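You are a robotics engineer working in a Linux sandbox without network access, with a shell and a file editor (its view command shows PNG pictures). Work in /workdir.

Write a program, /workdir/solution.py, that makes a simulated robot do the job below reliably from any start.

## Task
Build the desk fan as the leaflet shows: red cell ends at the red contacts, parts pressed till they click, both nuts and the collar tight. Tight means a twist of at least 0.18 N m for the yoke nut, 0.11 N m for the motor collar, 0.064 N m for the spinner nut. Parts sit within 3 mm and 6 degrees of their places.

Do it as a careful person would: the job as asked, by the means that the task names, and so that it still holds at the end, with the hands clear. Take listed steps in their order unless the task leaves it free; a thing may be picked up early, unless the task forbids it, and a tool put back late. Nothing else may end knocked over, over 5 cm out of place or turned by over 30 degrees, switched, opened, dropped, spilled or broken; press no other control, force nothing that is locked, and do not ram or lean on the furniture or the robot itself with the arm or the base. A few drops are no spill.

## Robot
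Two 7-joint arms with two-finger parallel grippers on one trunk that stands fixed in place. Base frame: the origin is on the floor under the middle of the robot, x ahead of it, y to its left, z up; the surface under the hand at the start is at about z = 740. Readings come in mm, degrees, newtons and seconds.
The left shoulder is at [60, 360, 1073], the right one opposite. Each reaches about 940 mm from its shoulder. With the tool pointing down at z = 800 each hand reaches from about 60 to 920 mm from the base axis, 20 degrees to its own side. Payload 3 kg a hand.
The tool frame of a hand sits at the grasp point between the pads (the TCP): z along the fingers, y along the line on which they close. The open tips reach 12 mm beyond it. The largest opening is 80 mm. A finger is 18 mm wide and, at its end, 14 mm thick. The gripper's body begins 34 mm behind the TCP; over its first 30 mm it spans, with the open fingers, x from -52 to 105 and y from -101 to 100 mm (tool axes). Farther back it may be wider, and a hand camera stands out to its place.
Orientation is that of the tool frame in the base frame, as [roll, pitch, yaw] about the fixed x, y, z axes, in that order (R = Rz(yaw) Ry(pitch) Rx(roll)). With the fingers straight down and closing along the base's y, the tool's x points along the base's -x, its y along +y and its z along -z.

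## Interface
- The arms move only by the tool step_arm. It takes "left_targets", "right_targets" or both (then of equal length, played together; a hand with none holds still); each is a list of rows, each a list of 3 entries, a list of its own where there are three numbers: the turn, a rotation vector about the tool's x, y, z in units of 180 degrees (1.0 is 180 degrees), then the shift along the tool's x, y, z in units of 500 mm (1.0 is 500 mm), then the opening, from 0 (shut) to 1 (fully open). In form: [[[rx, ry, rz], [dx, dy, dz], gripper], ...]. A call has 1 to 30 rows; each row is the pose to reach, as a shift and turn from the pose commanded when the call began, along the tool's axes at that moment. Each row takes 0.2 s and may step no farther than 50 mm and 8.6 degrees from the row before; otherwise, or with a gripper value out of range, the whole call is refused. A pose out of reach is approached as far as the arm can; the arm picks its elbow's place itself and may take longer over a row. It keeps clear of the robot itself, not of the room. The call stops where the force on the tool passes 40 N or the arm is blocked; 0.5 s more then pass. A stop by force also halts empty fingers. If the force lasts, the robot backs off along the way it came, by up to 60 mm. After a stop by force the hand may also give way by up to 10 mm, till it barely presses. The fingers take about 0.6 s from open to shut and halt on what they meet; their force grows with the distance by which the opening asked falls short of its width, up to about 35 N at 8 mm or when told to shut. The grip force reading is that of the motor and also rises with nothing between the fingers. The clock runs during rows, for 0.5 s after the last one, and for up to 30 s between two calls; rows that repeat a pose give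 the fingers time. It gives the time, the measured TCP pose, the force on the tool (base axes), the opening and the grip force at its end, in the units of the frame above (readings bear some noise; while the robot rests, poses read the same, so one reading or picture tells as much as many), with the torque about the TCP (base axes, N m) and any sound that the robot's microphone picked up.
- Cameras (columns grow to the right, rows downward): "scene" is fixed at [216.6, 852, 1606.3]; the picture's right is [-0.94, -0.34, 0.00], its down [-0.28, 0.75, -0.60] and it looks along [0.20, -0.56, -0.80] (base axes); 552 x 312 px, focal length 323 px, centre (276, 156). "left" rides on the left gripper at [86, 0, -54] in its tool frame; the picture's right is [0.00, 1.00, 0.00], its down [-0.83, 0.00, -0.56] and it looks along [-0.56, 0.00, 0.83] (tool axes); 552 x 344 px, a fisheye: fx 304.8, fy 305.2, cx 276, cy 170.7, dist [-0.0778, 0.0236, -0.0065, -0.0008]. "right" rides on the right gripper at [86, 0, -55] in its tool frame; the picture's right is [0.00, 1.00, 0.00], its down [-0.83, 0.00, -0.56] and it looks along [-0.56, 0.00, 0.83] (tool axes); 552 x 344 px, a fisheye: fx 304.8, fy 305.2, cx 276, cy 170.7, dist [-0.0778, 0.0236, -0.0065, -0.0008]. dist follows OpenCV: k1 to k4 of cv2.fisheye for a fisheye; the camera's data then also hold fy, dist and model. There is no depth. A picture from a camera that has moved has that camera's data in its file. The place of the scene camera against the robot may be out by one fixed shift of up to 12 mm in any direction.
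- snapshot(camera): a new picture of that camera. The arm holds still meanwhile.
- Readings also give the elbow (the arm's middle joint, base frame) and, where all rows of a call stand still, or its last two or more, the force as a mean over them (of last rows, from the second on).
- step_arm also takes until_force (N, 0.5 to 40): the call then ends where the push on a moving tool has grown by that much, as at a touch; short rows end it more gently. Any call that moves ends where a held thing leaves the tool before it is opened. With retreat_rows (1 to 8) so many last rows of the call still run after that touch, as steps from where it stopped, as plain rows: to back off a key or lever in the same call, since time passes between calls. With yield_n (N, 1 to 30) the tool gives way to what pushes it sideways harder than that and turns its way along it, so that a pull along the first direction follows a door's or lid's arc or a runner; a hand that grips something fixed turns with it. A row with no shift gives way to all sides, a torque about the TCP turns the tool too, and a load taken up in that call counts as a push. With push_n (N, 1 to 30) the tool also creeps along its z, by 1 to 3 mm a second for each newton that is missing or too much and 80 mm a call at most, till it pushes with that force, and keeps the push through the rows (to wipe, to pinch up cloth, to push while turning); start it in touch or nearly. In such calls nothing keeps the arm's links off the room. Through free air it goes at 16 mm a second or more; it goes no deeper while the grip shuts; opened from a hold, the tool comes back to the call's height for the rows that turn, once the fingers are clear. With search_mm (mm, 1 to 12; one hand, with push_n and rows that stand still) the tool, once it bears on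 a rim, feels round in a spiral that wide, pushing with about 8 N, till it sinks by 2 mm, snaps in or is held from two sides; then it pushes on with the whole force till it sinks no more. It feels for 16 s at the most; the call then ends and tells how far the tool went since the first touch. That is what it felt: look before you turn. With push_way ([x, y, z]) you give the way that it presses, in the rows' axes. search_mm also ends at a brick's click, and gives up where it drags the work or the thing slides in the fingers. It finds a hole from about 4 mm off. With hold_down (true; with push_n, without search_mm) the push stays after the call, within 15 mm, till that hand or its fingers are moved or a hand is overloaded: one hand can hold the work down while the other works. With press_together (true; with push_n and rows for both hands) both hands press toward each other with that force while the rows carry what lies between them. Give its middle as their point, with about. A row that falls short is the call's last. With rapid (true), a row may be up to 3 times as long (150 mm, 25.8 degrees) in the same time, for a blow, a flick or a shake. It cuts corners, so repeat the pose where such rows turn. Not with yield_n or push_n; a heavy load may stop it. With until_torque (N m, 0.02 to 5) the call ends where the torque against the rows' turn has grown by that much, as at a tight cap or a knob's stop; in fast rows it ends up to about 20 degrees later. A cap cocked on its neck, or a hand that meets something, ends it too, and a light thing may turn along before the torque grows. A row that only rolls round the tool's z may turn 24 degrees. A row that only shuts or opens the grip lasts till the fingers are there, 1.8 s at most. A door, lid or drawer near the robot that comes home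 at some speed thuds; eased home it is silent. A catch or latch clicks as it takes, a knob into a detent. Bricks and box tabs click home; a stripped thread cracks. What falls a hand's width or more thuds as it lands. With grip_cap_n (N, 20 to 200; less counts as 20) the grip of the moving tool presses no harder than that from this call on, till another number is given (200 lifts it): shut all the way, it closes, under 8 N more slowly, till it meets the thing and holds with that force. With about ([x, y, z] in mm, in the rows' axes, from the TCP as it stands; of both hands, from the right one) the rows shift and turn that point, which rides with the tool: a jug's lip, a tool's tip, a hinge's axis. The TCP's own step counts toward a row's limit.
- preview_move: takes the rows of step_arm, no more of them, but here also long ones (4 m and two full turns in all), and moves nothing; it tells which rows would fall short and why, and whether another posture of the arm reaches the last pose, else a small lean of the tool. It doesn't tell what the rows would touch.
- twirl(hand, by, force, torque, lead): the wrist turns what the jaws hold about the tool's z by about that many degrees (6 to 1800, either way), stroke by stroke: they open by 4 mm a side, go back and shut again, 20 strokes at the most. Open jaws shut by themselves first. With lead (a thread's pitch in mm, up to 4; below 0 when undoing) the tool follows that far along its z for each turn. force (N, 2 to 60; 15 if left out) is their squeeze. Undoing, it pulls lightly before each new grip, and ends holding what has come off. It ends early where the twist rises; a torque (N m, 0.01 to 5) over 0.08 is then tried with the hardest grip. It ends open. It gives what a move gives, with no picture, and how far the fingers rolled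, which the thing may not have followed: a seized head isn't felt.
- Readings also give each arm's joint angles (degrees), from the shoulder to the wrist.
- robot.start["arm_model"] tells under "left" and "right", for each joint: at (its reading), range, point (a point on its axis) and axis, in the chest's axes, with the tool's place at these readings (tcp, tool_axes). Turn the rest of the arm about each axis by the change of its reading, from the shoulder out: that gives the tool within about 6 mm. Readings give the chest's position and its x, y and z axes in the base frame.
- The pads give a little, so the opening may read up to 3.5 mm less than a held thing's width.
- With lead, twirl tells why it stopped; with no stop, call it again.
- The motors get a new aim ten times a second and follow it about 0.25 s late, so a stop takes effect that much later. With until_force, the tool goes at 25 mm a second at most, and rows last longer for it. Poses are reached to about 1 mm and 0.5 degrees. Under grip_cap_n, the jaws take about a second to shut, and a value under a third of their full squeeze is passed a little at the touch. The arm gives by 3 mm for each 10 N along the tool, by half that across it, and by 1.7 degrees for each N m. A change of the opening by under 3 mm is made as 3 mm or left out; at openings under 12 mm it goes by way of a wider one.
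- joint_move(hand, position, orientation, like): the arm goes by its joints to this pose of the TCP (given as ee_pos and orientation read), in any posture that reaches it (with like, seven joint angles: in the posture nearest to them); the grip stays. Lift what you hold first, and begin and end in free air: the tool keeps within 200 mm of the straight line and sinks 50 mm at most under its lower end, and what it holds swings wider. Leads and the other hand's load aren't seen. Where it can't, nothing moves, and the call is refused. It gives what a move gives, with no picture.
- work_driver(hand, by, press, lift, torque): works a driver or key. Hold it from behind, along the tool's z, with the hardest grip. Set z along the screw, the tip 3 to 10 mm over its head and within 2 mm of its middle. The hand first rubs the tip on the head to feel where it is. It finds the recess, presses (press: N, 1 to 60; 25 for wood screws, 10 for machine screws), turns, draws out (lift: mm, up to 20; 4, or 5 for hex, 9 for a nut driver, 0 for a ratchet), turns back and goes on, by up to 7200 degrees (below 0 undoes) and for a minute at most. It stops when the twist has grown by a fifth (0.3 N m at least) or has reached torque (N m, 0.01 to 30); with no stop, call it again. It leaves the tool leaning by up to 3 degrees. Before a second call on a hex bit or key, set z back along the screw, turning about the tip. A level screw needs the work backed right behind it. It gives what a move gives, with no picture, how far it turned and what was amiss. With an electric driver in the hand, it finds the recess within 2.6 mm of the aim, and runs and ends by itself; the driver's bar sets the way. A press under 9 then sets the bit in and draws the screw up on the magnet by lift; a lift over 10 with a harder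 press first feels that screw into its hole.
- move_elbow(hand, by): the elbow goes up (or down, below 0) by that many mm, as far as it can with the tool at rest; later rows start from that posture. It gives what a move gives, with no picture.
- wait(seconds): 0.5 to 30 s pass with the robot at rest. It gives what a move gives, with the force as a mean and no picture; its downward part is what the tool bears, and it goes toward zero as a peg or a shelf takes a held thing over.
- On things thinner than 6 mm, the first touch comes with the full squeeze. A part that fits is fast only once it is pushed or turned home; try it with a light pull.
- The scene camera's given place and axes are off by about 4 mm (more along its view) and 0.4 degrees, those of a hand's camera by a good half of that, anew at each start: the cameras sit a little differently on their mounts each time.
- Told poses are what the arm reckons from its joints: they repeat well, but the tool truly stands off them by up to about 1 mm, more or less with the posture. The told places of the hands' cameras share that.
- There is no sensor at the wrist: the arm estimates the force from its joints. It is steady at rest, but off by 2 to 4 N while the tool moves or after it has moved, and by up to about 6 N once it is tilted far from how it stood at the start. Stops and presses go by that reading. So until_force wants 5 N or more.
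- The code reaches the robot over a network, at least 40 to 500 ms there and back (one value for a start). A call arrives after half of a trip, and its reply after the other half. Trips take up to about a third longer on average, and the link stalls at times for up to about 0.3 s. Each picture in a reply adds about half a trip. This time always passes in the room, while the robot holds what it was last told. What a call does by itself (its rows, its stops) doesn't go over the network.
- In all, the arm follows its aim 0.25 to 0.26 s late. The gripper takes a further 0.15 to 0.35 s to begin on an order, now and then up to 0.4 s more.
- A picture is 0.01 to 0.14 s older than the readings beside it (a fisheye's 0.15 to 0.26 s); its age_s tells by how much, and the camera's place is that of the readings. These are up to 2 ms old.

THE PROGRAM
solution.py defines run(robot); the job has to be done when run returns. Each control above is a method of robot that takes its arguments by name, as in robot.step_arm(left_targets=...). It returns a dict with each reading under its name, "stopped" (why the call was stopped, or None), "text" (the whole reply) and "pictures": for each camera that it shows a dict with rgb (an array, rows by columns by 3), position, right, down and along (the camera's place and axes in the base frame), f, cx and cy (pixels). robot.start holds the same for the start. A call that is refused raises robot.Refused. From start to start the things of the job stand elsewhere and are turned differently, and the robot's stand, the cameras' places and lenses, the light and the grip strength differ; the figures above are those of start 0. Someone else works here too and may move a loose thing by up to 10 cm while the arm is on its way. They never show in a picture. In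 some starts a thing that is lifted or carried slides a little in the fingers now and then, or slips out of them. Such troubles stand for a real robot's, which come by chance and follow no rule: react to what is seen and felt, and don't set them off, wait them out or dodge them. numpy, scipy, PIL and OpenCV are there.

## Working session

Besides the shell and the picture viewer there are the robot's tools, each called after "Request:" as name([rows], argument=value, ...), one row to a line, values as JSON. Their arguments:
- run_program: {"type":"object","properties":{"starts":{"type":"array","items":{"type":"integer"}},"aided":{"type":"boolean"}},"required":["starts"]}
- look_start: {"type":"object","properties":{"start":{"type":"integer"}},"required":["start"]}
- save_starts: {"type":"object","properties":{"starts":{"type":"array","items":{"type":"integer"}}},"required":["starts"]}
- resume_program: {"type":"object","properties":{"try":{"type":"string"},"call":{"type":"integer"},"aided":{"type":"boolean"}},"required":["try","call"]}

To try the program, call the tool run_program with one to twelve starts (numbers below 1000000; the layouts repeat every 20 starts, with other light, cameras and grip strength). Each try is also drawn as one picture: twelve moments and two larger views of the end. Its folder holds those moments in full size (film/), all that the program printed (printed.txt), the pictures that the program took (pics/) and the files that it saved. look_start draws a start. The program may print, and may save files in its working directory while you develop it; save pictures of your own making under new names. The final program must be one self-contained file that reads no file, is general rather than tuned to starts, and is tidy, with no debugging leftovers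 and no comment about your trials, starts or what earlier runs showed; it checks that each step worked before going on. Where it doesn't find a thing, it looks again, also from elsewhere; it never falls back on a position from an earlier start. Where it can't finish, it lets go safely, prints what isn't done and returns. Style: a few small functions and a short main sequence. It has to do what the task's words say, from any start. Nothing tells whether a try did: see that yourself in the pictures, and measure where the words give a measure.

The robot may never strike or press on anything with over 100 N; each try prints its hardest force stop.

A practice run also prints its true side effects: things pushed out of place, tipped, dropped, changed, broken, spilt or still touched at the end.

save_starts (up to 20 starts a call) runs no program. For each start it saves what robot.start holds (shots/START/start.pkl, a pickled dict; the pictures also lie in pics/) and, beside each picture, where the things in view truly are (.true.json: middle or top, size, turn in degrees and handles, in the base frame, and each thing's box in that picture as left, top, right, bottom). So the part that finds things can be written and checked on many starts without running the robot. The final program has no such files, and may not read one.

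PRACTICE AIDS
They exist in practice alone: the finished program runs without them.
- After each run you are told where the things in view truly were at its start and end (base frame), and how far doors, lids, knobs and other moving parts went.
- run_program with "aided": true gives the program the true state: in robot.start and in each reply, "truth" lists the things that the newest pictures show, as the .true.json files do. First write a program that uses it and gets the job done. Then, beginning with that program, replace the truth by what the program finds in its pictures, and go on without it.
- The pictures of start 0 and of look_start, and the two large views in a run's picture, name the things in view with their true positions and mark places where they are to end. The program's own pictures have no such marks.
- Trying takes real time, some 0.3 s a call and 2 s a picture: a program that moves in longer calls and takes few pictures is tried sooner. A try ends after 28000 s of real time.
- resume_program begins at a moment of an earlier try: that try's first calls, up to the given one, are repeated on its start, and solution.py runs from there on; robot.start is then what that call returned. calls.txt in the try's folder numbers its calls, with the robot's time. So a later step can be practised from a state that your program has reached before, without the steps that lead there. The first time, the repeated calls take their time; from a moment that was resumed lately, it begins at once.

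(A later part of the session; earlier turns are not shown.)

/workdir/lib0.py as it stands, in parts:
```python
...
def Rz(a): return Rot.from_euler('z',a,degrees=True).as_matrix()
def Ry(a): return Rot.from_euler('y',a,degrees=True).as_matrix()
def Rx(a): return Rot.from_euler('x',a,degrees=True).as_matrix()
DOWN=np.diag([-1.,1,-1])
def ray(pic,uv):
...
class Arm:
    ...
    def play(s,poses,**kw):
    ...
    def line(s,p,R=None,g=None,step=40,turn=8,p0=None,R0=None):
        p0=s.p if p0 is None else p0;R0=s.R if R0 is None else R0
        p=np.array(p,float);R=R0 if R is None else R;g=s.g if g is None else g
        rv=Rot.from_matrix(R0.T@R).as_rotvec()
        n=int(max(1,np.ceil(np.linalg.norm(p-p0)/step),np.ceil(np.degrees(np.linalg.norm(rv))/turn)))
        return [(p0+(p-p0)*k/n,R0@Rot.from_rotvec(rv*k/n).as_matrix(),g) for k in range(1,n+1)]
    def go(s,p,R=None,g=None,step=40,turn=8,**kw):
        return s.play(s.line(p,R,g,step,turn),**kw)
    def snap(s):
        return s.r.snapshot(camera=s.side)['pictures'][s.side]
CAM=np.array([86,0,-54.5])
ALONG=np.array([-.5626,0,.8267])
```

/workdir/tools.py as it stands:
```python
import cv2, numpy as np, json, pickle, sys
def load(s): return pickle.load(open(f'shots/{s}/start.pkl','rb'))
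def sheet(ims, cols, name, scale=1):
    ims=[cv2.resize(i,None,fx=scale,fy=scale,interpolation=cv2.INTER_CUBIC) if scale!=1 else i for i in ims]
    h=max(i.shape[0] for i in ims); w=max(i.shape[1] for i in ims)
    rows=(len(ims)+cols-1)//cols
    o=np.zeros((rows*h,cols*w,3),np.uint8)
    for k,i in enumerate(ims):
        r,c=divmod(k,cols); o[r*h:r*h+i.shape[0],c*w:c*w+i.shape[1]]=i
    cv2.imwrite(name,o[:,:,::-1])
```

View /workdir/runs/005_start3/film.png

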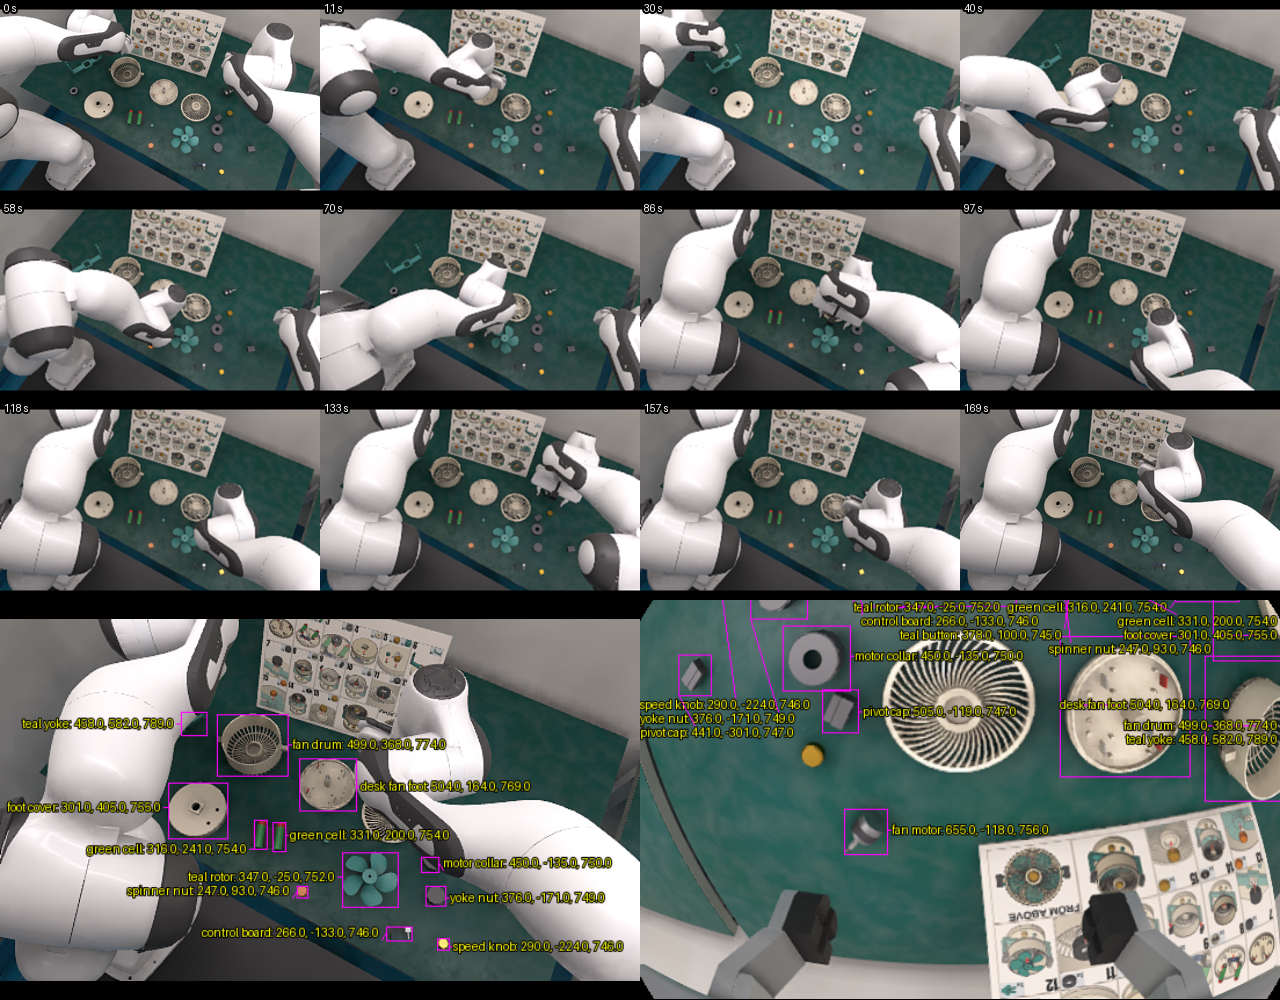

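```bash
cd /workdir
cat > solution.py <<'E'
exec(open('/workdir/lib0.py').read())
import pickle,time
def T(rep,side='left'):
    return {k.replace(side+'_',''):v for k,v in rep.items() if k.startswith(side) or k in('stopped','clock')}
def run(robot):
    L=Arm(robot,'left');R=Arm(robot,'right')
    pics=[]
    F=np.array([504,164,760.])
    R.go([450,-350,1050])
    def view(A,T,yaw,t,d,roll=0):
        Rt=Rz(yaw)@Ry(t)@Rx(roll)@DOWN
        p=T-Rt@ALONG*d-Rt@CAM
        rep=A.go(p,Rt);pc=A.snap();pc['rep']=T_(rep,A.side);pc['side']=A.side;pics.append(pc)
    T_=T
    for A in (L,R):
        sg=1 if A is L else -1
        A.go([504,164,1000])
        for yaw,t,d,ro in [(0,0,200,0),(0,30,170,0),(-60,15,190,0),(-120,15,190,0),(-120,0,250,0),(-60,0,260,15),(0,10,300,0),(60,10,200,-10),(60,30,180,0),(110,10,200,0)]:
            view(A,F,yaw*sg,t,d,ro)
        A.go([504,164,1000],DOWN)
        for g in (0.75,0.5,0.25,0):
            rep=A.go(A.p,g=g);pc=A.snap();pc['rep']=T(rep,A.side);pc['side']=A.side;pics.append(pc)
        A.go([450,400*sg,1050])
    pickle.dump(pics,open('cal.pkl','wb'))
    rep=robot.preview_move(right_targets=[[[0,0,0],[-.6,1.2,.3],1],[[0,0,.9],[-.2,.2,.3],1]])
    print(rep)
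    L.go([400,280,900]);L.go([400,280,765])
    rep=L.go([400,280,735],step=3,until_force=5);print(rep['text'])
    print(T(robot.wait(seconds=.5)))
    L.go([400,280,900],g=.5)
    L.go([504,164,900]);L.go([504,164,785])
    print(L.go(L.p,g=0)['text'])
    print(T(L.go(L.p+[0,0,20],step=10)))
    L.go(L.p+[-70,-40,0],Rz(60)@DOWN,step=10)
    rep=L.go(L.p+[0,0,-25],step=3,until_force=6);print(rep['text'])
    L.go(L.p,g=.6);L.go(L.p+[0,0,150])
E
```

```text
(no output)
```

Request:
run_program(starts=[3])

```text
start 3: the program ran to its end; ended at 96 s after 77 calls; force stops 1, the hardest at 40 N; side effects: none; picture: runs/006_start3/film.png
truly, at the start (base frame, mm): desk fan foot middle [504.0, 164.0, 769.0], turned 8.0 degrees; steel weight middle [302.0, 548.0, 750.0], turned -128.0 degrees; teal yoke middle [458.0, 582.0, 789.0], turned 154.0 degrees; teal rotor middle [347.0, -25.0, 752.0], turned -89.0 degrees; green cell middle [316.0, 241.0, 754.0], turned -69.0 degrees; green cell middle [331.0, 200.0, 754.0], turned -69.0 degrees; control board middle [266.0, -133.0, 746.0], turned -60.0 degrees; foot cover middle [301.0, 405.0, 755.0], turned 1.0 degrees; teal button middle [330.0, 134.0, 745.0], turned 76.0 degrees; speed knob middle [290.0, -224.0, 746.0], turned -161.0 degrees; yoke nut middle [376.0, -171.0, 749.0], turned -21.0 degrees; fan drum middle [499.0, 368.0, 774.0], turned -71.0 degrees; pivot cap middle [441.0, -301.0, 747.0], turned 33.0 degrees; pivot cap middle [505.0, -119.0, 747.0], turned -121.0 degrees; fan motor middle [655.0, -118.0, 756.0], turned -43.0 degrees; motor collar middle [450.0, -135.0, 750.0], turned -90.0 degrees
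truly, at the end (base frame, mm): desk fan foot middle [434.0, 123.0, 769.0], turned 70.0 degrees; steel weight middle [302.0, 548.0, 750.0], turned -128.0 degrees; teal yoke middle [458.0, 582.0, 789.0], turned 154.0 degrees; teal rotor middle [347.0, -25.0, 752.0], turned -89.0 degrees; green cell middle [316.0, 241.0, 754.0], turned -69.0 degrees; green cell middle [331.0, 200.0, 754.0], turned -69.0 degrees; control board middle [266.0, -133.0, 746.0], turned -60.0 degrees; foot cover middle [301.0, 405.0, 755.0], turned 1.0 degrees; teal button middle [330.0, 134.0, 745.0], turned 76.0 degrees; speed knob middle [290.0, -224.0, 746.0], turned -161.0 degrees; yoke nut middle [376.0, -171.0, 749.0], turned -21.0 degrees; fan drum middle [499.0, 368.0, 774.0], turned -71.0 degrees; pivot cap middle [441.0, -301.0, 747.0], turned 33.0 degrees; pivot cap middle [505.0, -119.0, 747.0], turned -121.0 degrees; fan motor middle [655.0, -118.0, 756.0], turned -43.0 degrees; motor collar middle [450.0, -135.0, 750.0], turned -90.0 degrees
_width': 0.0, 'gripper_force': 0.0, 'joint angles': [12.5, 19.3, -0.2, 161.2, -4.1, -0.5, 16.3], 'elbow': [237.9, 321.0, 1344.0]}
clock: 87.7
left_ee_pos: [504.5, 164.0, 784.9]
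left_orientation: [179.9, 0.0, 179.8]
left_ft_force: [-0.6, 1.1, 0.1]
left_mean force: [-0.71, 1.06, 0.72]
left_torque: [-0.16, -0.11, 0.12]
left_gripper_width: 16.8
left_gripper_force: 40.8
left_joint angles: [15.8, 23.3, 6.7, 138.6, -8.5, 18.4, 29.8]
left_elbow: [250.0, 295.9, 1331.1]
right_ee_pos: [450.8, -399.7, 1050.0]
right_orientation: [-179.9, 0.1, 179.9]
right_ft_force: [-1.3, 0.2, -0.6]
right_mean force: [-1.25, 0.19, -0.64]
right_torque: [0.41, 0.01, 0.2]
right_gripper_width: 0.0
right_gripper_force: 31.8
right_joint angles: [106.9, 53.3, -121.2, 144.8, 45.1, 75.4, -42.5]
right_elbow: [62.0, -121.8, 1296.0]
left joints allow a turn about the tool's z of: [280.0, -140.0]
chest position: [0.0, -0.1, 1072.9]
chest axes: [[1.0, 0.0, 0.0], [0.0, 1.0, 0.0], [0.0, 0.0, 1.0]]
stops so far: 1, the hardest at 40 N
{'stopped': None, 'clock': 88.7, 'ee_pos': [503.9, 163.8, 804.5], 'orientation': [179.9, -0.1, 179.8], 'ft_force': [-0.3, 0.1, -2.0], 'torque': [-0.01, 0.05, 0.06], 'gripper_width': 16.5, 'gripper_force': 41.0, 'joint angles': [15.1, 20.2, 7.6, 139.3, -7.5, 20.9, 29.1], 'elbow': [235.8, 300.7, 1341.0], "left joints allow a turn about the tool's z of": [280.0, -140.0]}
STOP stopped in row 9 (left hand): the force on the tool changed by as much as was asked; the commanded pose now lies on the row's line, as far along as the tool got
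clock: 93.5
left_ee_pos: [434.3, 123.8, 785.3]
left_orientation: [180.0, 0.1, -120.0]
left_ft_force: [0.0, 0.6, -0.9]
left_torque: [-0.05, 0.04, 0.06]
left_gripper_width: 16.5
left_gripper_force: 40.5
left_joint angles: [35.0, 19.1, -2.1, 146.8, 2.6, 14.1, 90.4]
left_elbow: [210.1, 259.2, 1345.0]
right_ee_pos: [450.9, -399.7, 1050.0]
right_orientation: [-179.9, 0.1, 179.9]
right_ft_force: [-0.9, -1.3, 0.0]
right_torque: [0.45, 0.02, 0.27]
right_gripper_width: 0.0
right_gripper_force: 31.8
right_joint angles: [106.9, 53.3, -121.2, 144.8, 45.1, 75.4, -42.5]
right_elbow: [62.0, -121.8, 1296.0]
left joints allow a turn about the tool's z of: [350.0, -70.0]
chest position: [0.0, -0.1, 1072.9]
chest axes: [[1.0, 0.0, 0.0], [0.0, 1.0, 0.0], [0.0, 0.0, 1.0]]
stops so far: 1, the hardest at 40 N
stopped in row 9 (left hand): the force on the tool changed by as much as was asked; the commanded pose now lies on the row's line, as far along as the tool got
```

```bash
cd /workdir; cat $(ls -d runs/*|tail -1)/printed.txt | grep -v -E "^(chest|right_)" | cut -c1-900
```

```text
{'stopped': None, 'text': 'right hand would fall short: row 1, 2 (row 1: the arm is stretched; short by 97.0 mm and 0.0 degrees; another posture of the arm reaches the last pose)', 'right hand would fall short': 'row 1, 2 (row 1: the arm is stretched; short by 97.0 mm and 0.0 degrees; another posture of the arm reaches the last pose)', 'pictures': {}}
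STOP stopped in row 6 (left hand): the force on the tool passed its limit at 40 N (the readings are from after the stop); the commanded pose is now the measured one
clock: 81.2
left_ee_pos: [399.5, 280.1, 752.2]
left_orientation: [-180.0, 0.0, 179.8]
left_ft_force: [-0.2, 1.3, 1.2]
left_torque: [-0.13, -0.03, 0.07]
left_gripper_width: 0.0
left_gripper_force: 2.9
left_joint angles: [12.5, 19.3, -0.2, 161.2, -4.1, -0.4, 16.2]
left_elbow: [237.9, 321.0, 1344.0]
left joints allow a turn about the tool's z of: [280.0, -160.0]
stops so far: 1, the hardest at 40 N
stopped in row 6 (left hand): the force on the tool passed its limit at 40 N (the readings are from after the stop); the commanded pose is now the measured one
{'stopped': None, 'clock': 82.2, 'ee_pos': [399.4, 280.0, 752.1], 'orientation': [179.9, 0.0, 179.8], 'ft_force': [-0.4, 1.2, 1.0], 'mean force': [-0.34, 1.29, 1.04], 'torque': [-0.13, -0.07, 0.05], 'gripper_width': 0.0, 'gripper_force': 0.0, 'joint angles': [12.5, 19.3, -0.2, 161.2, -4.1, -0.5, 16.3], 'elbow': [237.9, 321.0, 1344.0]}
clock: 87.7
left_ee_pos: [504.5, 164.0, 784.9]
left_orientation: [179.9, 0.0, 179.8]
left_ft_force: [-0.6, 1.1, 0.1]
left_mean force: [-0.71, 1.06, 0.72]
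left_torque: [-0.16, -0.11, 0.12]
left_gripper_width: 16.8
left_gripper_force: 40.8
left_joint angles: [15.8, 23.3, 6.7, 138.6, -8.5, 18.4, 29.8]
left_elbow: [250.0, 295.9, 1331.1]
left joints allow a turn about the tool's z of: [280.0, -140.0]
stops so far: 1, the hardest at 40 N
{'stopped': None, 'clock': 88.7, 'ee_pos': [503.9, 163.8, 804.5], 'orientation': [179.9, -0.1, 179.8], 'ft_force': [-0.3, 0.1, -2.0], 'torque': [-0.01, 0.05, 0.06], 'gripper_width': 16.5, 'gripper_force': 41.0, 'joint angles': [15.1, 20.2, 7.6, 139.3, -7.5, 20.9, 29.1], 'elbow': [235.8, 300.7, 1341.0], "left joints allow a turn about the tool's z of": [280.0, -140.0]}
STOP stopped in row 9 (left hand): the force on the tool changed by as much as was asked; the commanded pose now lies on the row's line, as far along as the tool got
clock: 93.5
left_ee_pos: [434.3, 123.8, 785.3]
left_orientation: [180.0, 0.1, -120.0]
left_ft_force: [0.0, 0.6, -0.9]
left_torque: [-0.05, 0.04, 0.06]
left_gripper_width: 16.5
left_gripper_force: 40.5
left_joint angles: [35.0, 19.1, -2.1, 146.8, 2.6, 14.1, 90.4]
left_elbow: [210.1, 259.2, 1345.0]
left joints allow a turn about the tool's z of: [350.0, -70.0]
stops so far: 1, the hardest at 40 N
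stopped in row 9 (left hand): the force on the tool changed by as much as was asked; the commanded pose now lies on the row's line, as far along as the tool got
```

```bash
cd /workdir
python3 - <<'E'
from tools import *
from lib0 import *
ims=[]
for s in range(0,20,2):
    st=load(s)
    o=''
    for c in ('left','right'):
        p=st['pictures'][c];R=Rot.from_euler('xyz',st[c+'_orientation'],degrees=True).as_matrix()
        o+=str(np.round(R.T@(np.array(p['position'])-st[c+'_ee_pos']),1))+str(np.round(R.T@np.array(p['along']),3))+f" {p['f']} {p['cy']} {p['dist'][0]} {p['age_s']} | "
    print(s,o)
    ims.append(st['pictures']['left']['rgb'][230:,90:460])
pics=pickle.load(open('runs/006_start3/cal.pkl','rb'))
ims=ims[:6]+[p['rgb'][230:,90:460] for p in pics[10:14]]
sheet(ims,2,'v/a.png',2)
E
```

```text
0 [ 85.9   0.5 -54.2][-0.563 -0.001  0.826] 304.8 170.7 -0.0778 0.253 | [ 85.6   0.  -55.1][-0.563 -0.002  0.827] 304.8 170.7 -0.0778 0.252 | 
2 [ 85.9  -0.3 -54.4][-0.563 -0.     0.827] 304.8 170.7 -0.0778 0.224 | [ 85.7  -0.5 -55.1][-0.563 -0.001  0.826] 304.8 170.7 -0.0778 0.225 | 
4 [ 85.3   0.4 -54.3][-0.562  0.001  0.827] 304.8 170.7 -0.0778 0.182 | [ 85.8   0.4 -55. ][-0.562  0.001  0.827] 304.8 170.7 -0.0778 0.165 | 
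6 [ 85.5   0.4 -54.4][-0.562 -0.     0.827] 304.8 170.7 -0.0778 0.195 | [ 85.8   0.3 -54.8][-0.561 -0.     0.828] 304.8 170.7 -0.0778 0.19 | 
8 [ 85.9   0.1 -54.4][-0.562 -0.001  0.827] 304.8 170.7 -0.0778 0.238 | [ 85.9   0.1 -55.1][-0.563  0.     0.826] 304.8 170.7 -0.0778 0.238 | 
10 [ 85.7  -0.3 -54.3][-0.562 -0.001  0.827] 304.8 170.7 -0.0778 0.229 | [ 85.3  -0.3 -55.1][-0.562  0.     0.827] 304.8 170.7 -0.0778 0.199 | 
12 [ 85.9  -0.1 -54.1][-0.563 -0.     0.826] 304.8 170.7 -0.0778 0.201 | [ 85.6  -0.2 -55. ][-0.562 -0.001  0.827] 304.8 170.7 -0.0778 0.165 | 
14 [ 85.9   0.3 -54. ][-0.563  0.001  0.826] 304.8 170.7 -0.0778 0.239 | [ 86.2  -0.2 -55.1][-0.563  0.001  0.826] 304.8 170.7 -0.0778 0.186 | 
16 [ 86.    0.3 -54.2][-0.564 -0.002  0.826] 304.8 170.7 -0.0778 0.237 | [ 86.2  -0.4 -54.9][-0.564 -0.001  0.826] 304.8 170.7 -0.0778 0.221 | 
18 [ 85.4   0.1 -54. ][-0.563  0.001  0.826] 304.8 170.7 -0.0778 0.231 | [ 85.9   0.5 -54.8][-0.563  0.001  0.826] 304.8 170.7 -0.0778 0.228 | 
```

View /workdir/v/a.png

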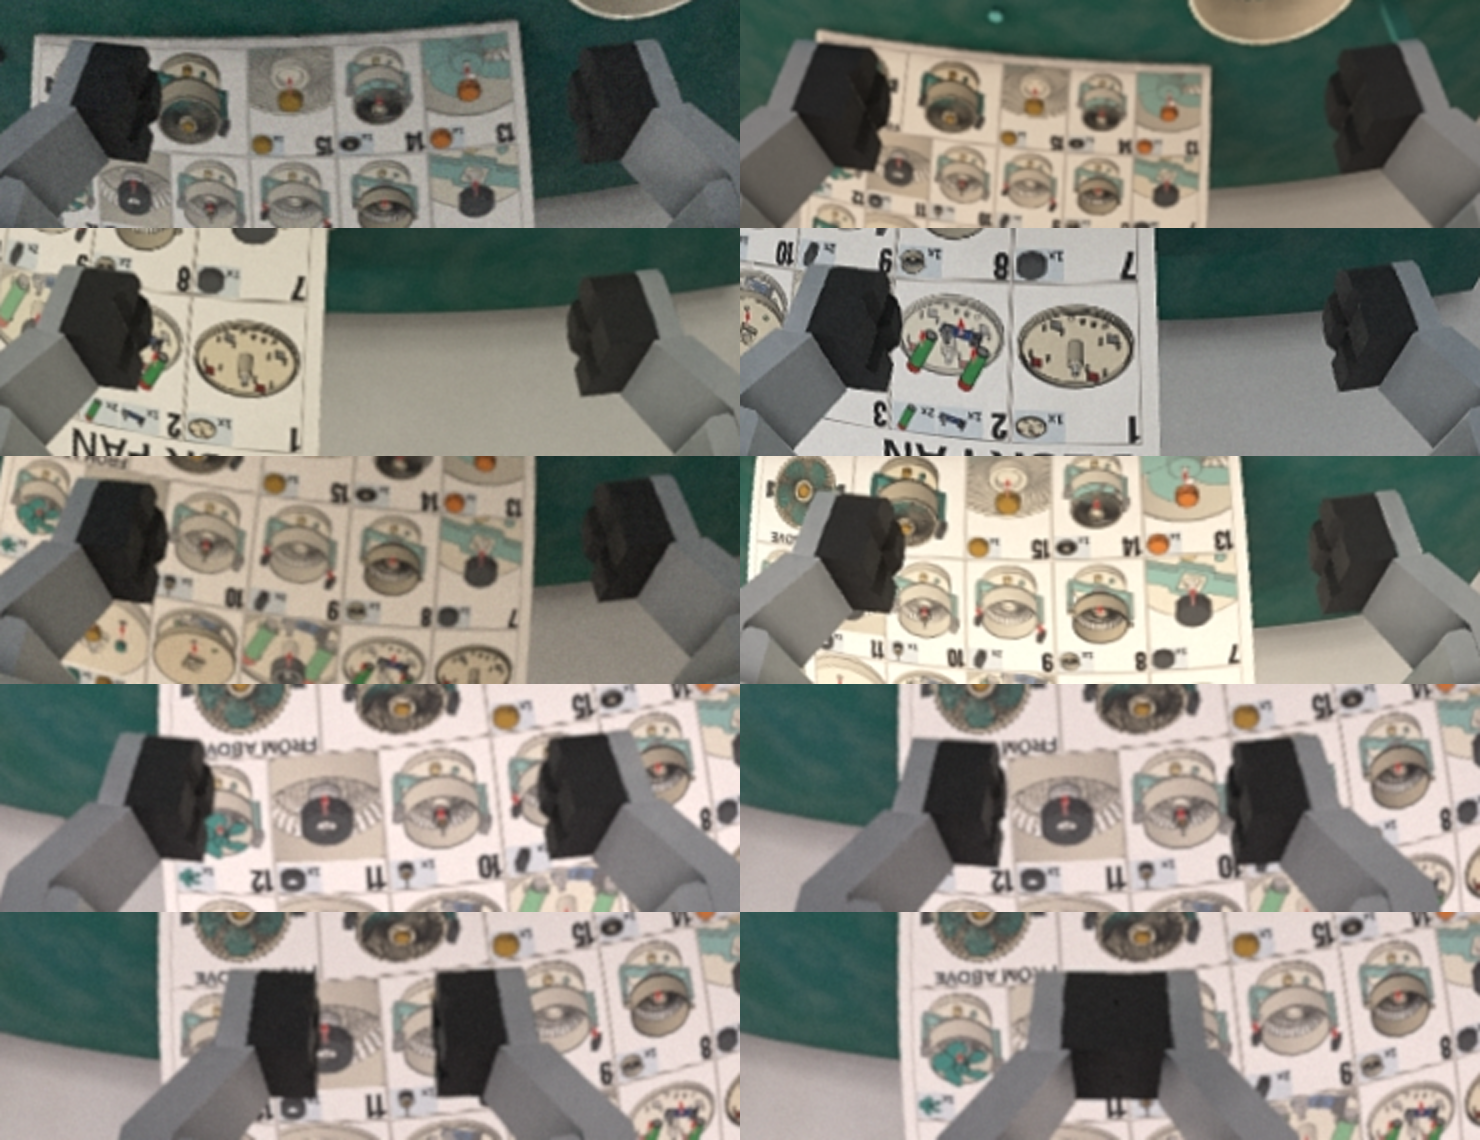

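```bash
cd /workdir; cat > ba.py <<'E'
from tools import *
from lib0 import *
from scipy.optimize import least_squares
import itertools
def axes(p): return np.array([p['right'],p['down'],p['along']]).T
def corr(p,x):
    A=axes(p);q=dict(p);q['position']=np.array(p['position'])+A@x[:3];B=A@Rot.from_rotvec(np.radians(x[3:6])).as_matrix()
    q['right'],q['down'],q['along']=B.T;return q
def matches(pics):
    sift=cv2.SIFT_create(contrastThreshold=0.02)
    F=[]
    for p in pics:
        g=cv2.cvtColor(p['rgb'],cv2.COLOR_RGB2GRAY);m=np.full(g.shape,255,np.uint8);m[240:]=0
        k,d=sift.detectAndCompute(g,m);F.append((np.array([a.pt for a in k])-0.25,d))
    M=[]
    for i,j in itertools.combinations(range(len(pics)),2):
        mm=[a for a,b in cv2.BFMatcher().knnMatch(F[i][1],F[j][1],k=2) if a.distance<.7*b.distance]
        if not mm: continue
        a=F[i][0][[m.queryIdx for m in mm]];b=F[j][0][[m.trainIdx for m in mm]]
        M.append((i,j,a,b))
    return M
def res(x,pics,M):
    Q=[corr(p,x) for p in pics];o=[]
    for i,j,a,b in M:
        da,db=ray(Q[i],a),ray(Q[j],b);t=Q[j]['position']-Q[i]['position'];t/=np.linalg.norm(t)
        na=np.cross(t,da);nb=np.cross(t,db)
        o.append(305*np.sum(na*db,1)/np.sqrt(np.sum(na**2+nb**2,1)))
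    return np.concatenate(o)
if __name__=='__main__':
  pics=pickle.load(open('runs/006_start3/cal.pkl','rb'))
  for P in (pics[:11],pics[14:25],pickle.load(open('runs/004_start3/leaf.pkl','rb'))+pics[:11]):
    M=matches(P)
    r=least_squares(res,np.zeros(6),args=(P,M),loss='cauchy',f_scale=1.);r=least_squares(res,r.x,args=(P,M),loss='cauchy',f_scale=.3)
    e=res(r.x,P,M);print(np.round(r.x,2),len(e),np.median(abs(e)),np.median(abs(res(np.zeros(6),P,M))))
  for p in pics[:11]+pics[14:25]:
    R=Rot.from_euler('xyz',p['rep']['orientation'],degrees=True).as_matrix()
    print(np.round(R.T@(np.array(p['position'])-p['rep']['ee_pos']),2),np.round(R.T@np.array(p['along']),4),p['rep']['joint angles'])
E
python3 ba.py
```

```text
[-0.31 -2.28  4.59 -0.15  0.3  -0.13] 1615 6.561535053369346 6.380235929816802
[ 2.13 -1.16  1.88 -0.21 -0.39  0.54] 1480 9.656416649190994 9.261470899820477
[ 0.44 -2.07  2.09 -0.32  0.12  0.21] 17468 3.6778537453351534 3.724125269126819
[ 85.7  -0.1 -54. ] [-5.598e-01  4.000e-04  8.286e-01] [7.9, 7.0, 16.7, 145.1, -4.2, 28.3, 28.2]
[ 85.17  -0.32 -53.61] [-0.5609  0.0013  0.828 ] [4.6, 31.1, 15.6, 110.5, 2.1, 67.8, 18.9]
[ 85.52  -0.55 -54.23] [-0.5604 -0.0017  0.8283] [5.0, 16.8, 21.4, 129.7, -19.3, 48.9, -19.5]
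[ 85.56  -0.15 -54.45] [-0.5621 -0.0021  0.827 ] [1.6, 12.2, 24.4, 139.0, -37.1, 34.2, -62.9]
[ 86.14  -0.67 -54.15] [-5.617e-01 -4.000e-04  8.274e-01] [-11.7, 6.1, 28.9, 138.4, -4.3, 36.2, -99.6]
[ 85.62  -0.24 -54.21] [-0.5604 -0.0041  0.8283] [-11.0, -11.2, 37.5, 158.9, -15.7, 22.2, -19.1]
[ 85.9    0.13 -54.58] [-5.620e-01 -5.000e-04  8.273e-01] [-14.2, -5.9, 39.0, 139.2, 9.5, 55.0, 18.4]
[ 8.597e+01  8.000e-02 -5.424e+01] [-0.5619  0.0026  0.8273] [-13.2, 7.3, 37.0, 149.1, 22.6, 17.4, 63.0]
[ 8.512e+01 -7.000e-02 -5.395e+01] [-0.5621  0.0016  0.8271] [-23.5, 21.8, 36.0, 132.4, 23.5, 42.3, 52.3]
[ 86.25   0.7  -54.28] [-0.5639 -0.001   0.8259] [17.5, 8.7, 6.7, 143.8, 17.6, 21.4, 118.1]
[ 85.9   -0.21 -54.2 ] [-5.603e-01  6.000e-04  8.283e-01] [15.5, -5.5, 8.3, 136.1, 1.0, 49.4, 23.0]
[ 85.6   -0.3  -54.65] [-5.597e-01  8.000e-04  8.288e-01] [36.4, 36.2, 17.0, 98.8, -13.7, 46.9, 59.8]
[ 85.45  -0.4  -54.91] [-5.605e-01  8.000e-04  8.283e-01] [30.8, 65.2, 22.3, 52.2, 0.3, 86.7, 44.5]
[ 8.606e+01 -8.000e-02 -5.454e+01] [-0.5623  0.0019  0.8269] [34.2, 51.6, 24.1, 72.3, -21.4, 75.7, 0.5]
[ 86.11   0.27 -54.74] [-5.645e-01  4.000e-04  8.255e-01] [31.1, 46.0, 28.9, 85.7, -38.8, 64.4, -46.1]
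[ 8.573e+01 -6.000e-02 -5.500e+01] [-0.5635  0.0009  0.8261] [14.2, 37.6, 36.8, 97.2, -26.9, 54.5, -58.7]
[ 8.608e+01  5.000e-02 -5.493e+01] [-0.562   0.0016  0.8271] [10.8, 33.0, 35.0, 103.1, -5.0, 53.5, -15.0]
[ 85.64  -0.8  -54.96] [-0.5605  0.0022  0.8282] [31.5, 30.3, 23.3, 93.8, -3.9, 64.1, 54.7]
[ 84.95  -0.15 -54.93] [-5.605e-01  6.000e-04  8.281e-01] [38.1, 45.7, 11.8, 80.3, 4.6, 61.4, 103.7]
[ 85.41  -0.2  -55.05] [-0.5611 -0.0012  0.8277] [19.8, 40.4, 25.5, 102.1, 22.2, 37.4, 81.7]
[ 86.05  -0.96 -54.19] [-0.5624 -0.0017  0.8269] [105.9, 76.2, -79.0, 96.3, 86.5, 72.7, 118.9]
[ 85.59  -0.1  -54.9 ] [-5.613e-01  7.000e-04  8.275e-01] [101.9, 65.6, -84.1, 85.3, 65.2, 86.7, 18.8]
```

```bash
cd /workdir; cat >> lib0.py <<'E'

class Kin:
    def __init__(s,model,chest):
        s.at=np.array(model['at']);s.rng=np.array(model['range'])
        s.pt=np.array(model['point'])+chest;a=np.array(model['axis']);s.ax=a/np.linalg.norm(a,axis=1,keepdims=True)
        s.tcp=np.array(model['tcp'])+chest;s.R0=Rot.from_matrix(np.array(model['tool_axes']).T).as_matrix()
        s.K=[np.array([[0,-z,y],[z,0,-x],[-y,x,0]]) for x,y,z in s.ax]
    def fk(s,q):
        R=np.eye(3);t=np.zeros(3);P=[];A=[]
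        for K,a,p,d in zip(s.K,s.ax,s.pt,np.radians(q-s.at)):
            P.append(R@p+t);A.append(R@a)
            Q=np.eye(3)+np.sin(d)*K+(1-np.cos(d))*K@K
            t=R@(p-Q@p)+t;R=R@Q
        return R@s.tcp+t,R@s.R0,np.array(P),np.array(A)
    def ik(s,p,R,q,n=40):
        q=np.array(q,float)
        for i in range(n):
            p1,R1,P,A=s.fk(q)
            e=np.r_[(p-p1)/300,Rot.from_matrix(R@R1.T).as_rotvec()]
            if abs(e).max()<1e-3: return q
            J=np.vstack([np.cross(A,p1-P).T/300,A.T])
            d=J.T@np.linalg.solve(J@J.T+1e-3*np.eye(6),e);d*=min(1,.4/abs(d).max())
            q=np.clip(q+np.degrees(d),s.rng[:,0]+3,s.rng[:,1]-3)
        return None
E
cat > solution.py <<'E'
exec(open('/workdir/lib0.py').read())
import pickle,time
def T(rep,side='left'):
    return {k.replace(side+'_',''):v for k,v in rep.items() if k.startswith(side+'_') or k in('stopped','clock')}
def run(robot):
    L=Arm(robot,'left');R=Arm(robot,'right')
    K={s:Kin(robot.start['arm_model'][s],np.array(robot.start['chest position'])) for s in('left','right')}
    pics={}
    R.go([450,-350,1050])
    print('settle');print(T(L.go([500,200,950])))
    for k in range(3): print(T(robot.wait(seconds=.5)))
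    for k in range(4):
        r=T(L.go(L.p+[.3,0,0]));print(r['ee_pos'],r['orientation'])
    def snap(A,k):
        rep=robot.snapshot(camera=A.side);pc=rep['pictures'][A.side];pc['rep']=T(rep,A.side);pc['side']=A.side;pics.setdefault(k,[]).append(pc)
    def view(A,k,Tg,yaw,t,d):
        az=np.degrees(np.arctan2(Tg[1]-(360 if A is L else -360),Tg[0]-60))
        Rt=Rz(yaw+az)@Ry(t)@DOWN
        p=Tg-Rt@ALONG*d-Rt@CAM
        q=np.array(A.last[A.side+'_joint angles'])
        for pp,RR,g in A.line(p,Rt,turn=15,step=80):
            q=K[A.side].ik(pp,RR,q)
            if q is None: print('skip',k,yaw,t);return
        mid=(A.p+p)/2;mid[2]=max(A.p[2],p[2],905)+10
        path=A.line([*A.p[:2],mid[2]]);path+=A.line([*p[:2],mid[2]],Rt,p0=path[-1][0]);path+=A.line(p,p0=path[-1][0],R0=Rt)
        A.play(path+[path[-1]]*2);snap(A,k)
    items=dict(foot=(504,164,755,170),weight=(302,548,750,140),yoke=(458,582,790,220),cells=(323,220,750,150),cover=(301,405,760,170),drum=(499,368,780,200),
      rotor=(347,-25,752,160),board=(266,-133,750,130),nut=(376,-171,749,140),cap=(441,-301,747,140),motor=(655,-118,756,140),collar=(450,-135,750,140),guard=(506,-5,752,170),badge=(555,-165,745,140))
    A=L
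    for k,(x,y,z,d) in items.items():
        if k=='rotor': L.go([450,450,1050],DOWN); A=R
        sg=1 if A is L else -1
        V=[(0,30,d),(80,10,d),(0,-8,d+25),(-80,10,d),(-150,0,d+25)]
        if k in('foot','guard'): V=[(0,30,d),(0,0,d+10),(45,5,d),(90,15,d+40),(90,-10,d+30),(0,15,d+100),(-45,0,d+10),(-90,10,d),(-90,-12,d+30),(-135,5,d+10),(-180,10,d+20)]
        for yaw,t,dd in V: view(A,k,np.array([x,y,z],float),yaw*sg,t,dd)
        A.go([*A.p[:2],950]);A.go([max(420,A.p[0]),A.p[1],950],DOWN)
        print(k,T(A.last,A.side)['joint angles'])
    # look at the left hand
    R.go([480,-250,950],Rz(90)@Ry(-45)@DOWN)
    for yaw in (0,-90,-180):
        L.go([480,60,900],Rz(yaw)@DOWN);L.go(L.p);snap(R,'hand');pics['hand'][-1]['L']=T(L.last)
    pickle.dump(pics,open('parts.pkl','wb'))
E
```

```text
(no output)
```

Request:
run_program(starts=[3])

```text
start 3: the program ran to its end; ended at 114 s after 80 calls; force stops 1, the hardest at 49 N; side effects: none; picture: runs/007_start3/film.png
truly, at the start (base frame, mm): desk fan foot middle [504.0, 164.0, 769.0], turned 8.0 degrees; steel weight middle [302.0, 548.0, 750.0], turned -128.0 degrees; teal yoke middle [458.0, 582.0, 789.0], turned 154.0 degrees; teal rotor middle [347.0, -25.0, 752.0], turned -89.0 degrees; green cell middle [316.0, 241.0, 754.0], turned -69.0 degrees; green cell middle [331.0, 200.0, 754.0], turned -69.0 degrees; control board middle [266.0, -133.0, 746.0], turned -60.0 degrees; foot cover middle [301.0, 405.0, 755.0], turned 1.0 degrees; teal button middle [330.0, 134.0, 745.0], turned 76.0 degrees; speed knob middle [290.0, -224.0, 746.0], turned -161.0 degrees; yoke nut middle [376.0, -171.0, 749.0], turned -21.0 degrees; fan drum middle [499.0, 368.0,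 774.0], turned -71.0 degrees; pivot cap middle [441.0, -301.0, 747.0], turned 33.0 degrees; pivot cap middle [505.0, -119.0, 747.0], turned -121.0 degrees; fan motor middle [655.0, -118.0, 756.0], turned -43.0 degrees; motor collar middle [450.0, -135.0, 750.0], turned -90.0 degrees
truly, at the end (base frame, mm): desk fan foot middle [504.0, 164.0, 769.0], turned 8.0 degrees; steel weight middle [302.0, 548.0, 750.0], turned -128.0 degrees; teal yoke middle [458.0, 582.0, 789.0], turned 154.0 degrees; teal rotor middle [347.0, -25.0, 752.0], turned -89.0 degrees; green cell middle [316.0, 241.0, 754.0], turned -69.0 degrees; green cell middle [331.0, 200.0, 754.0], turned -69.0 degrees; control board middle [266.0, -133.0, 746.0], turned -60.0 degrees; foot cover middle [301.0, 405.0, 755.0], turned 1.0 degrees; teal button middle [330.0, 134.0, 745.0], turned 76.0 degrees; speed knob middle [290.0, -224.0, 746.0], turned -161.0 degrees; yoke nut middle [376.0, -171.0, 749.0], turned -21.0 degrees; fan drum middle [499.0, 368.0, 774.0], turned -71.0 degrees; pivot cap middle [441.0, -301.0, 747.0], turned 33.0 degrees; pivot cap middle [505.0, -119.0, 747.0], turned -121.0 degrees; fan motor middle [655.0, -118.0, 756.0], turned -43.0 degrees; motor collar middle [450.0, -135.0, 750.0], turned -90.0 degrees
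 [180.0, 0.0, -180.0], 'ft_force': [-0.8, 0.7, 0.4], 'mean force': [-0.99, 0.66, 0.33], 'torque': [0.08, -0.16, 0.07], 'gripper_width': 80.1, 'gripper_force': 0.0, 'joint angles': [5.7, -3.1, 14.3, 142.0, 1.2, 41.0, 19.0], 'elbow': [120.1, 334.0, 1392.9]}
[500.2, 200.0, 950.1] [180.0, 0.0, 179.9]
[500.3, 200.0, 950.0] [180.0, 0.0, -180.0]
[500.3, 200.0, 950.0] [180.0, 0.0, -180.0]
[500.3, 200.0, 950.0] [180.0, 0.0, -180.0]
foot [119.0, -98.6, -77.4, 134.9, -88.8, 98.7, -208.7]
skip weight 0 30
skip weight 80 10
skip weight 0 -8
skip weight -80 10
skip weight -150 0
weight [119.0, -98.5, -77.4, 134.9, -88.7, 98.7, -208.7]
skip yoke 0 30
skip yoke 80 10
skip yoke 0 -8
skip yoke -80 10
skip yoke -150 0
yoke [119.0, -98.5, -77.4, 134.9, -88.7, 98.7, -208.7]
skip cells 0 30
skip cells 80 10
skip cells 0 -8
skip cells -80 10
skip cells -150 0
cells [119.0, -98.5, -77.4, 134.9, -88.7, 98.7, -208.7]
skip cover 0 30
skip cover 80 10
skip cover 0 -8
skip cover -80 10
skip cover -150 0
cover [119.0, -98.5, -77.4, 134.9, -88.7, 98.7, -208.7]
skip drum 0 30
skip drum 80 10
skip drum 0 -8
skip drum -80 10
skip drum -150 0
drum [119.0, -98.5, -77.4, 134.9, -88.7, 98.7, -208.7]
rotor [144.3, -98.9, -75.7, 132.2, -87.1, 106.5, -208.9]
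skip board 0 30
skip board -80 10
skip board 0 -8
skip board 80 10
skip board 150 0
board [144.3, -98.8, -75.7, 132.1, -87.1, 106.5, -208.8]
skip nut 0 30
skip nut -80 10
skip nut 0 -8
skip nut 80 10
skip nut 150 0
nut [144.3, -98.8, -75.7, 132.1, -87.1, 106.5, -208.8]
skip cap 0 30
skip cap -80 10
skip cap 0 -8
skip cap 80 10
skip cap 150 0
cap [144.3, -98.8, -75.7, 132.1, -87.1, 106.5, -208.8]
skip motor 0 30
skip motor -80 10
skip motor 0 -8
skip motor 80 10
skip motor 150 0
motor [144.3, -98.8, -75.7, 132.1, -87.1, 106.5, -208.8]
skip collar 0 30
skip collar -80 10
skip collar 0 -8
skip collar 80 10
skip collar 150 0
collar [144.3, -98.8, -75.7, 132.1, -87.1, 106.5, -208.8]
skip guard 0 30
skip guard 0 0
skip guard -45 5
skip guard -90 15
skip guard -90 -10
skip guard 0 15
skip guard 45 0
skip guard 90 10
skip guard 90 -12
skip guard 135 5
skip guard 180 10
guard [144.3, -98.8, -75.7, 132.1, -87.1, 106.5, -208.8]
skip badge 0 30
skip badge -80 10
skip badge 0 -8
skip badge 80 10
skip badge 150 0
badge [144.3, -98.8, -75.7, 132.1, -87.1, 106.5, -208.8]
STOP stopped in row 10 (left hand): the force on the tool passed its limit at 49 N (the readings are from after the stop) (hand on the other arm); the commanded pose is now the measured one
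```

```bash
cd /workdir; cat $(ls -d runs/*|tail -1)/printed.txt | cut -c1-220
```

```text
settle
{'stopped': None, 'clock': 4.4, 'ee_pos': [500.1, 201.0, 949.8], 'orientation': [180.0, 0.0, -180.0], 'ft_force': [-1.0, 0.5, 0.3], 'torque': [0.09, -0.18, 0.07], 'gripper_width': 80.1, 'gripper_force': 0.1, 'joint angle
{'stopped': None, 'clock': 5.5, 'ee_pos': [500.2, 201.0, 949.9], 'orientation': [180.0, 0.0, -180.0], 'ft_force': [-1.0, 0.7, 0.4], 'mean force': [-0.99, 0.69, 0.35], 'torque': [0.06, -0.19, 0.06], 'gripper_width': 80.1,
{'stopped': None, 'clock': 6.6, 'ee_pos': [500.1, 201.0, 949.8], 'orientation': [180.0, 0.0, -180.0], 'ft_force': [-0.8, 0.6, 0.3], 'mean force': [-0.97, 0.66, 0.33], 'torque': [0.07, -0.16, 0.06], 'gripper_width': 80.1,
{'stopped': None, 'clock': 7.7, 'ee_pos': [500.1, 201.0, 949.9], 'orientation': [180.0, 0.0, -180.0], 'ft_force': [-0.8, 0.7, 0.4], 'mean force': [-0.99, 0.66, 0.33], 'torque': [0.08, -0.16, 0.07], 'gripper_width': 80.1,
[500.2, 200.0, 950.1] [180.0, 0.0, 179.9]
[500.3, 200.0, 950.0] [180.0, 0.0, -180.0]
[500.3, 200.0, 950.0] [180.0, 0.0, -180.0]
[500.3, 200.0, 950.0] [180.0, 0.0, -180.0]
foot [119.0, -98.6, -77.4, 134.9, -88.8, 98.7, -208.7]
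skip weight 0 30
skip weight 80 10
skip weight 0 -8
skip weight -80 10
skip weight -150 0
weight [119.0, -98.5, -77.4, 134.9, -88.7, 98.7, -208.7]
skip yoke 0 30
skip yoke 80 10
skip yoke 0 -8
skip yoke -80 10
skip yoke -150 0
yoke [119.0, -98.5, -77.4, 134.9, -88.7, 98.7, -208.7]
skip cells 0 30
skip cells 80 10
skip cells 0 -8
skip cells -80 10
skip cells -150 0
cells [119.0, -98.5, -77.4, 134.9, -88.7, 98.7, -208.7]
skip cover 0 30
skip cover 80 10
skip cover 0 -8
skip cover -80 10
skip cover -150 0
cover [119.0, -98.5, -77.4, 134.9, -88.7, 98.7, -208.7]
skip drum 0 30
skip drum 80 10
skip drum 0 -8
skip drum -80 10
skip drum -150 0
drum [119.0, -98.5, -77.4, 134.9, -88.7, 98.7, -208.7]
rotor [144.3, -98.9, -75.7, 132.2, -87.1, 106.5, -208.9]
skip board 0 30
skip board -80 10
skip board 0 -8
skip board 80 10
skip board 150 0
board [144.3, -98.8, -75.7, 132.1, -87.1, 106.5, -208.8]
skip nut 0 30
skip nut -80 10
skip nut 0 -8
skip nut 80 10
skip nut 150 0
nut [144.3, -98.8, -75.7, 132.1, -87.1, 106.5, -208.8]
skip cap 0 30
skip cap -80 10
skip cap 0 -8
skip cap 80 10
skip cap 150 0
cap [144.3, -98.8, -75.7, 132.1, -87.1, 106.5, -208.8]
skip motor 0 30
skip motor -80 10
skip motor 0 -8
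skip motor 80 10
skip motor 150 0
motor [144.3, -98.8, -75.7, 132.1, -87.1, 106.5, -208.8]
skip collar 0 30
skip collar -80 10
skip collar 0 -8
skip collar 80 10
skip collar 150 0
collar [144.3, -98.8, -75.7, 132.1, -87.1, 106.5, -208.8]
skip guard 0 30
skip guard 0 0
skip guard -45 5
skip guard -90 15
skip guard -90 -10
skip guard 0 15
skip guard 45 0
skip guard 90 10
skip guard 90 -12
skip guard 135 5
skip guard 180 10
guard [144.3, -98.8, -75.7, 132.1, -87.1, 106.5, -208.8]
skip badge 0 30
skip badge -80 10
skip badge 0 -8
skip badge 80 10
skip badge 150 0
badge [144.3, -98.8, -75.7, 132.1, -87.1, 106.5, -208.8]
STOP stopped in row 10 (left hand): the force on the tool passed its limit at 49 N (the readings are from after the stop) (hand on the other arm); the commanded pose is now the measured one
```

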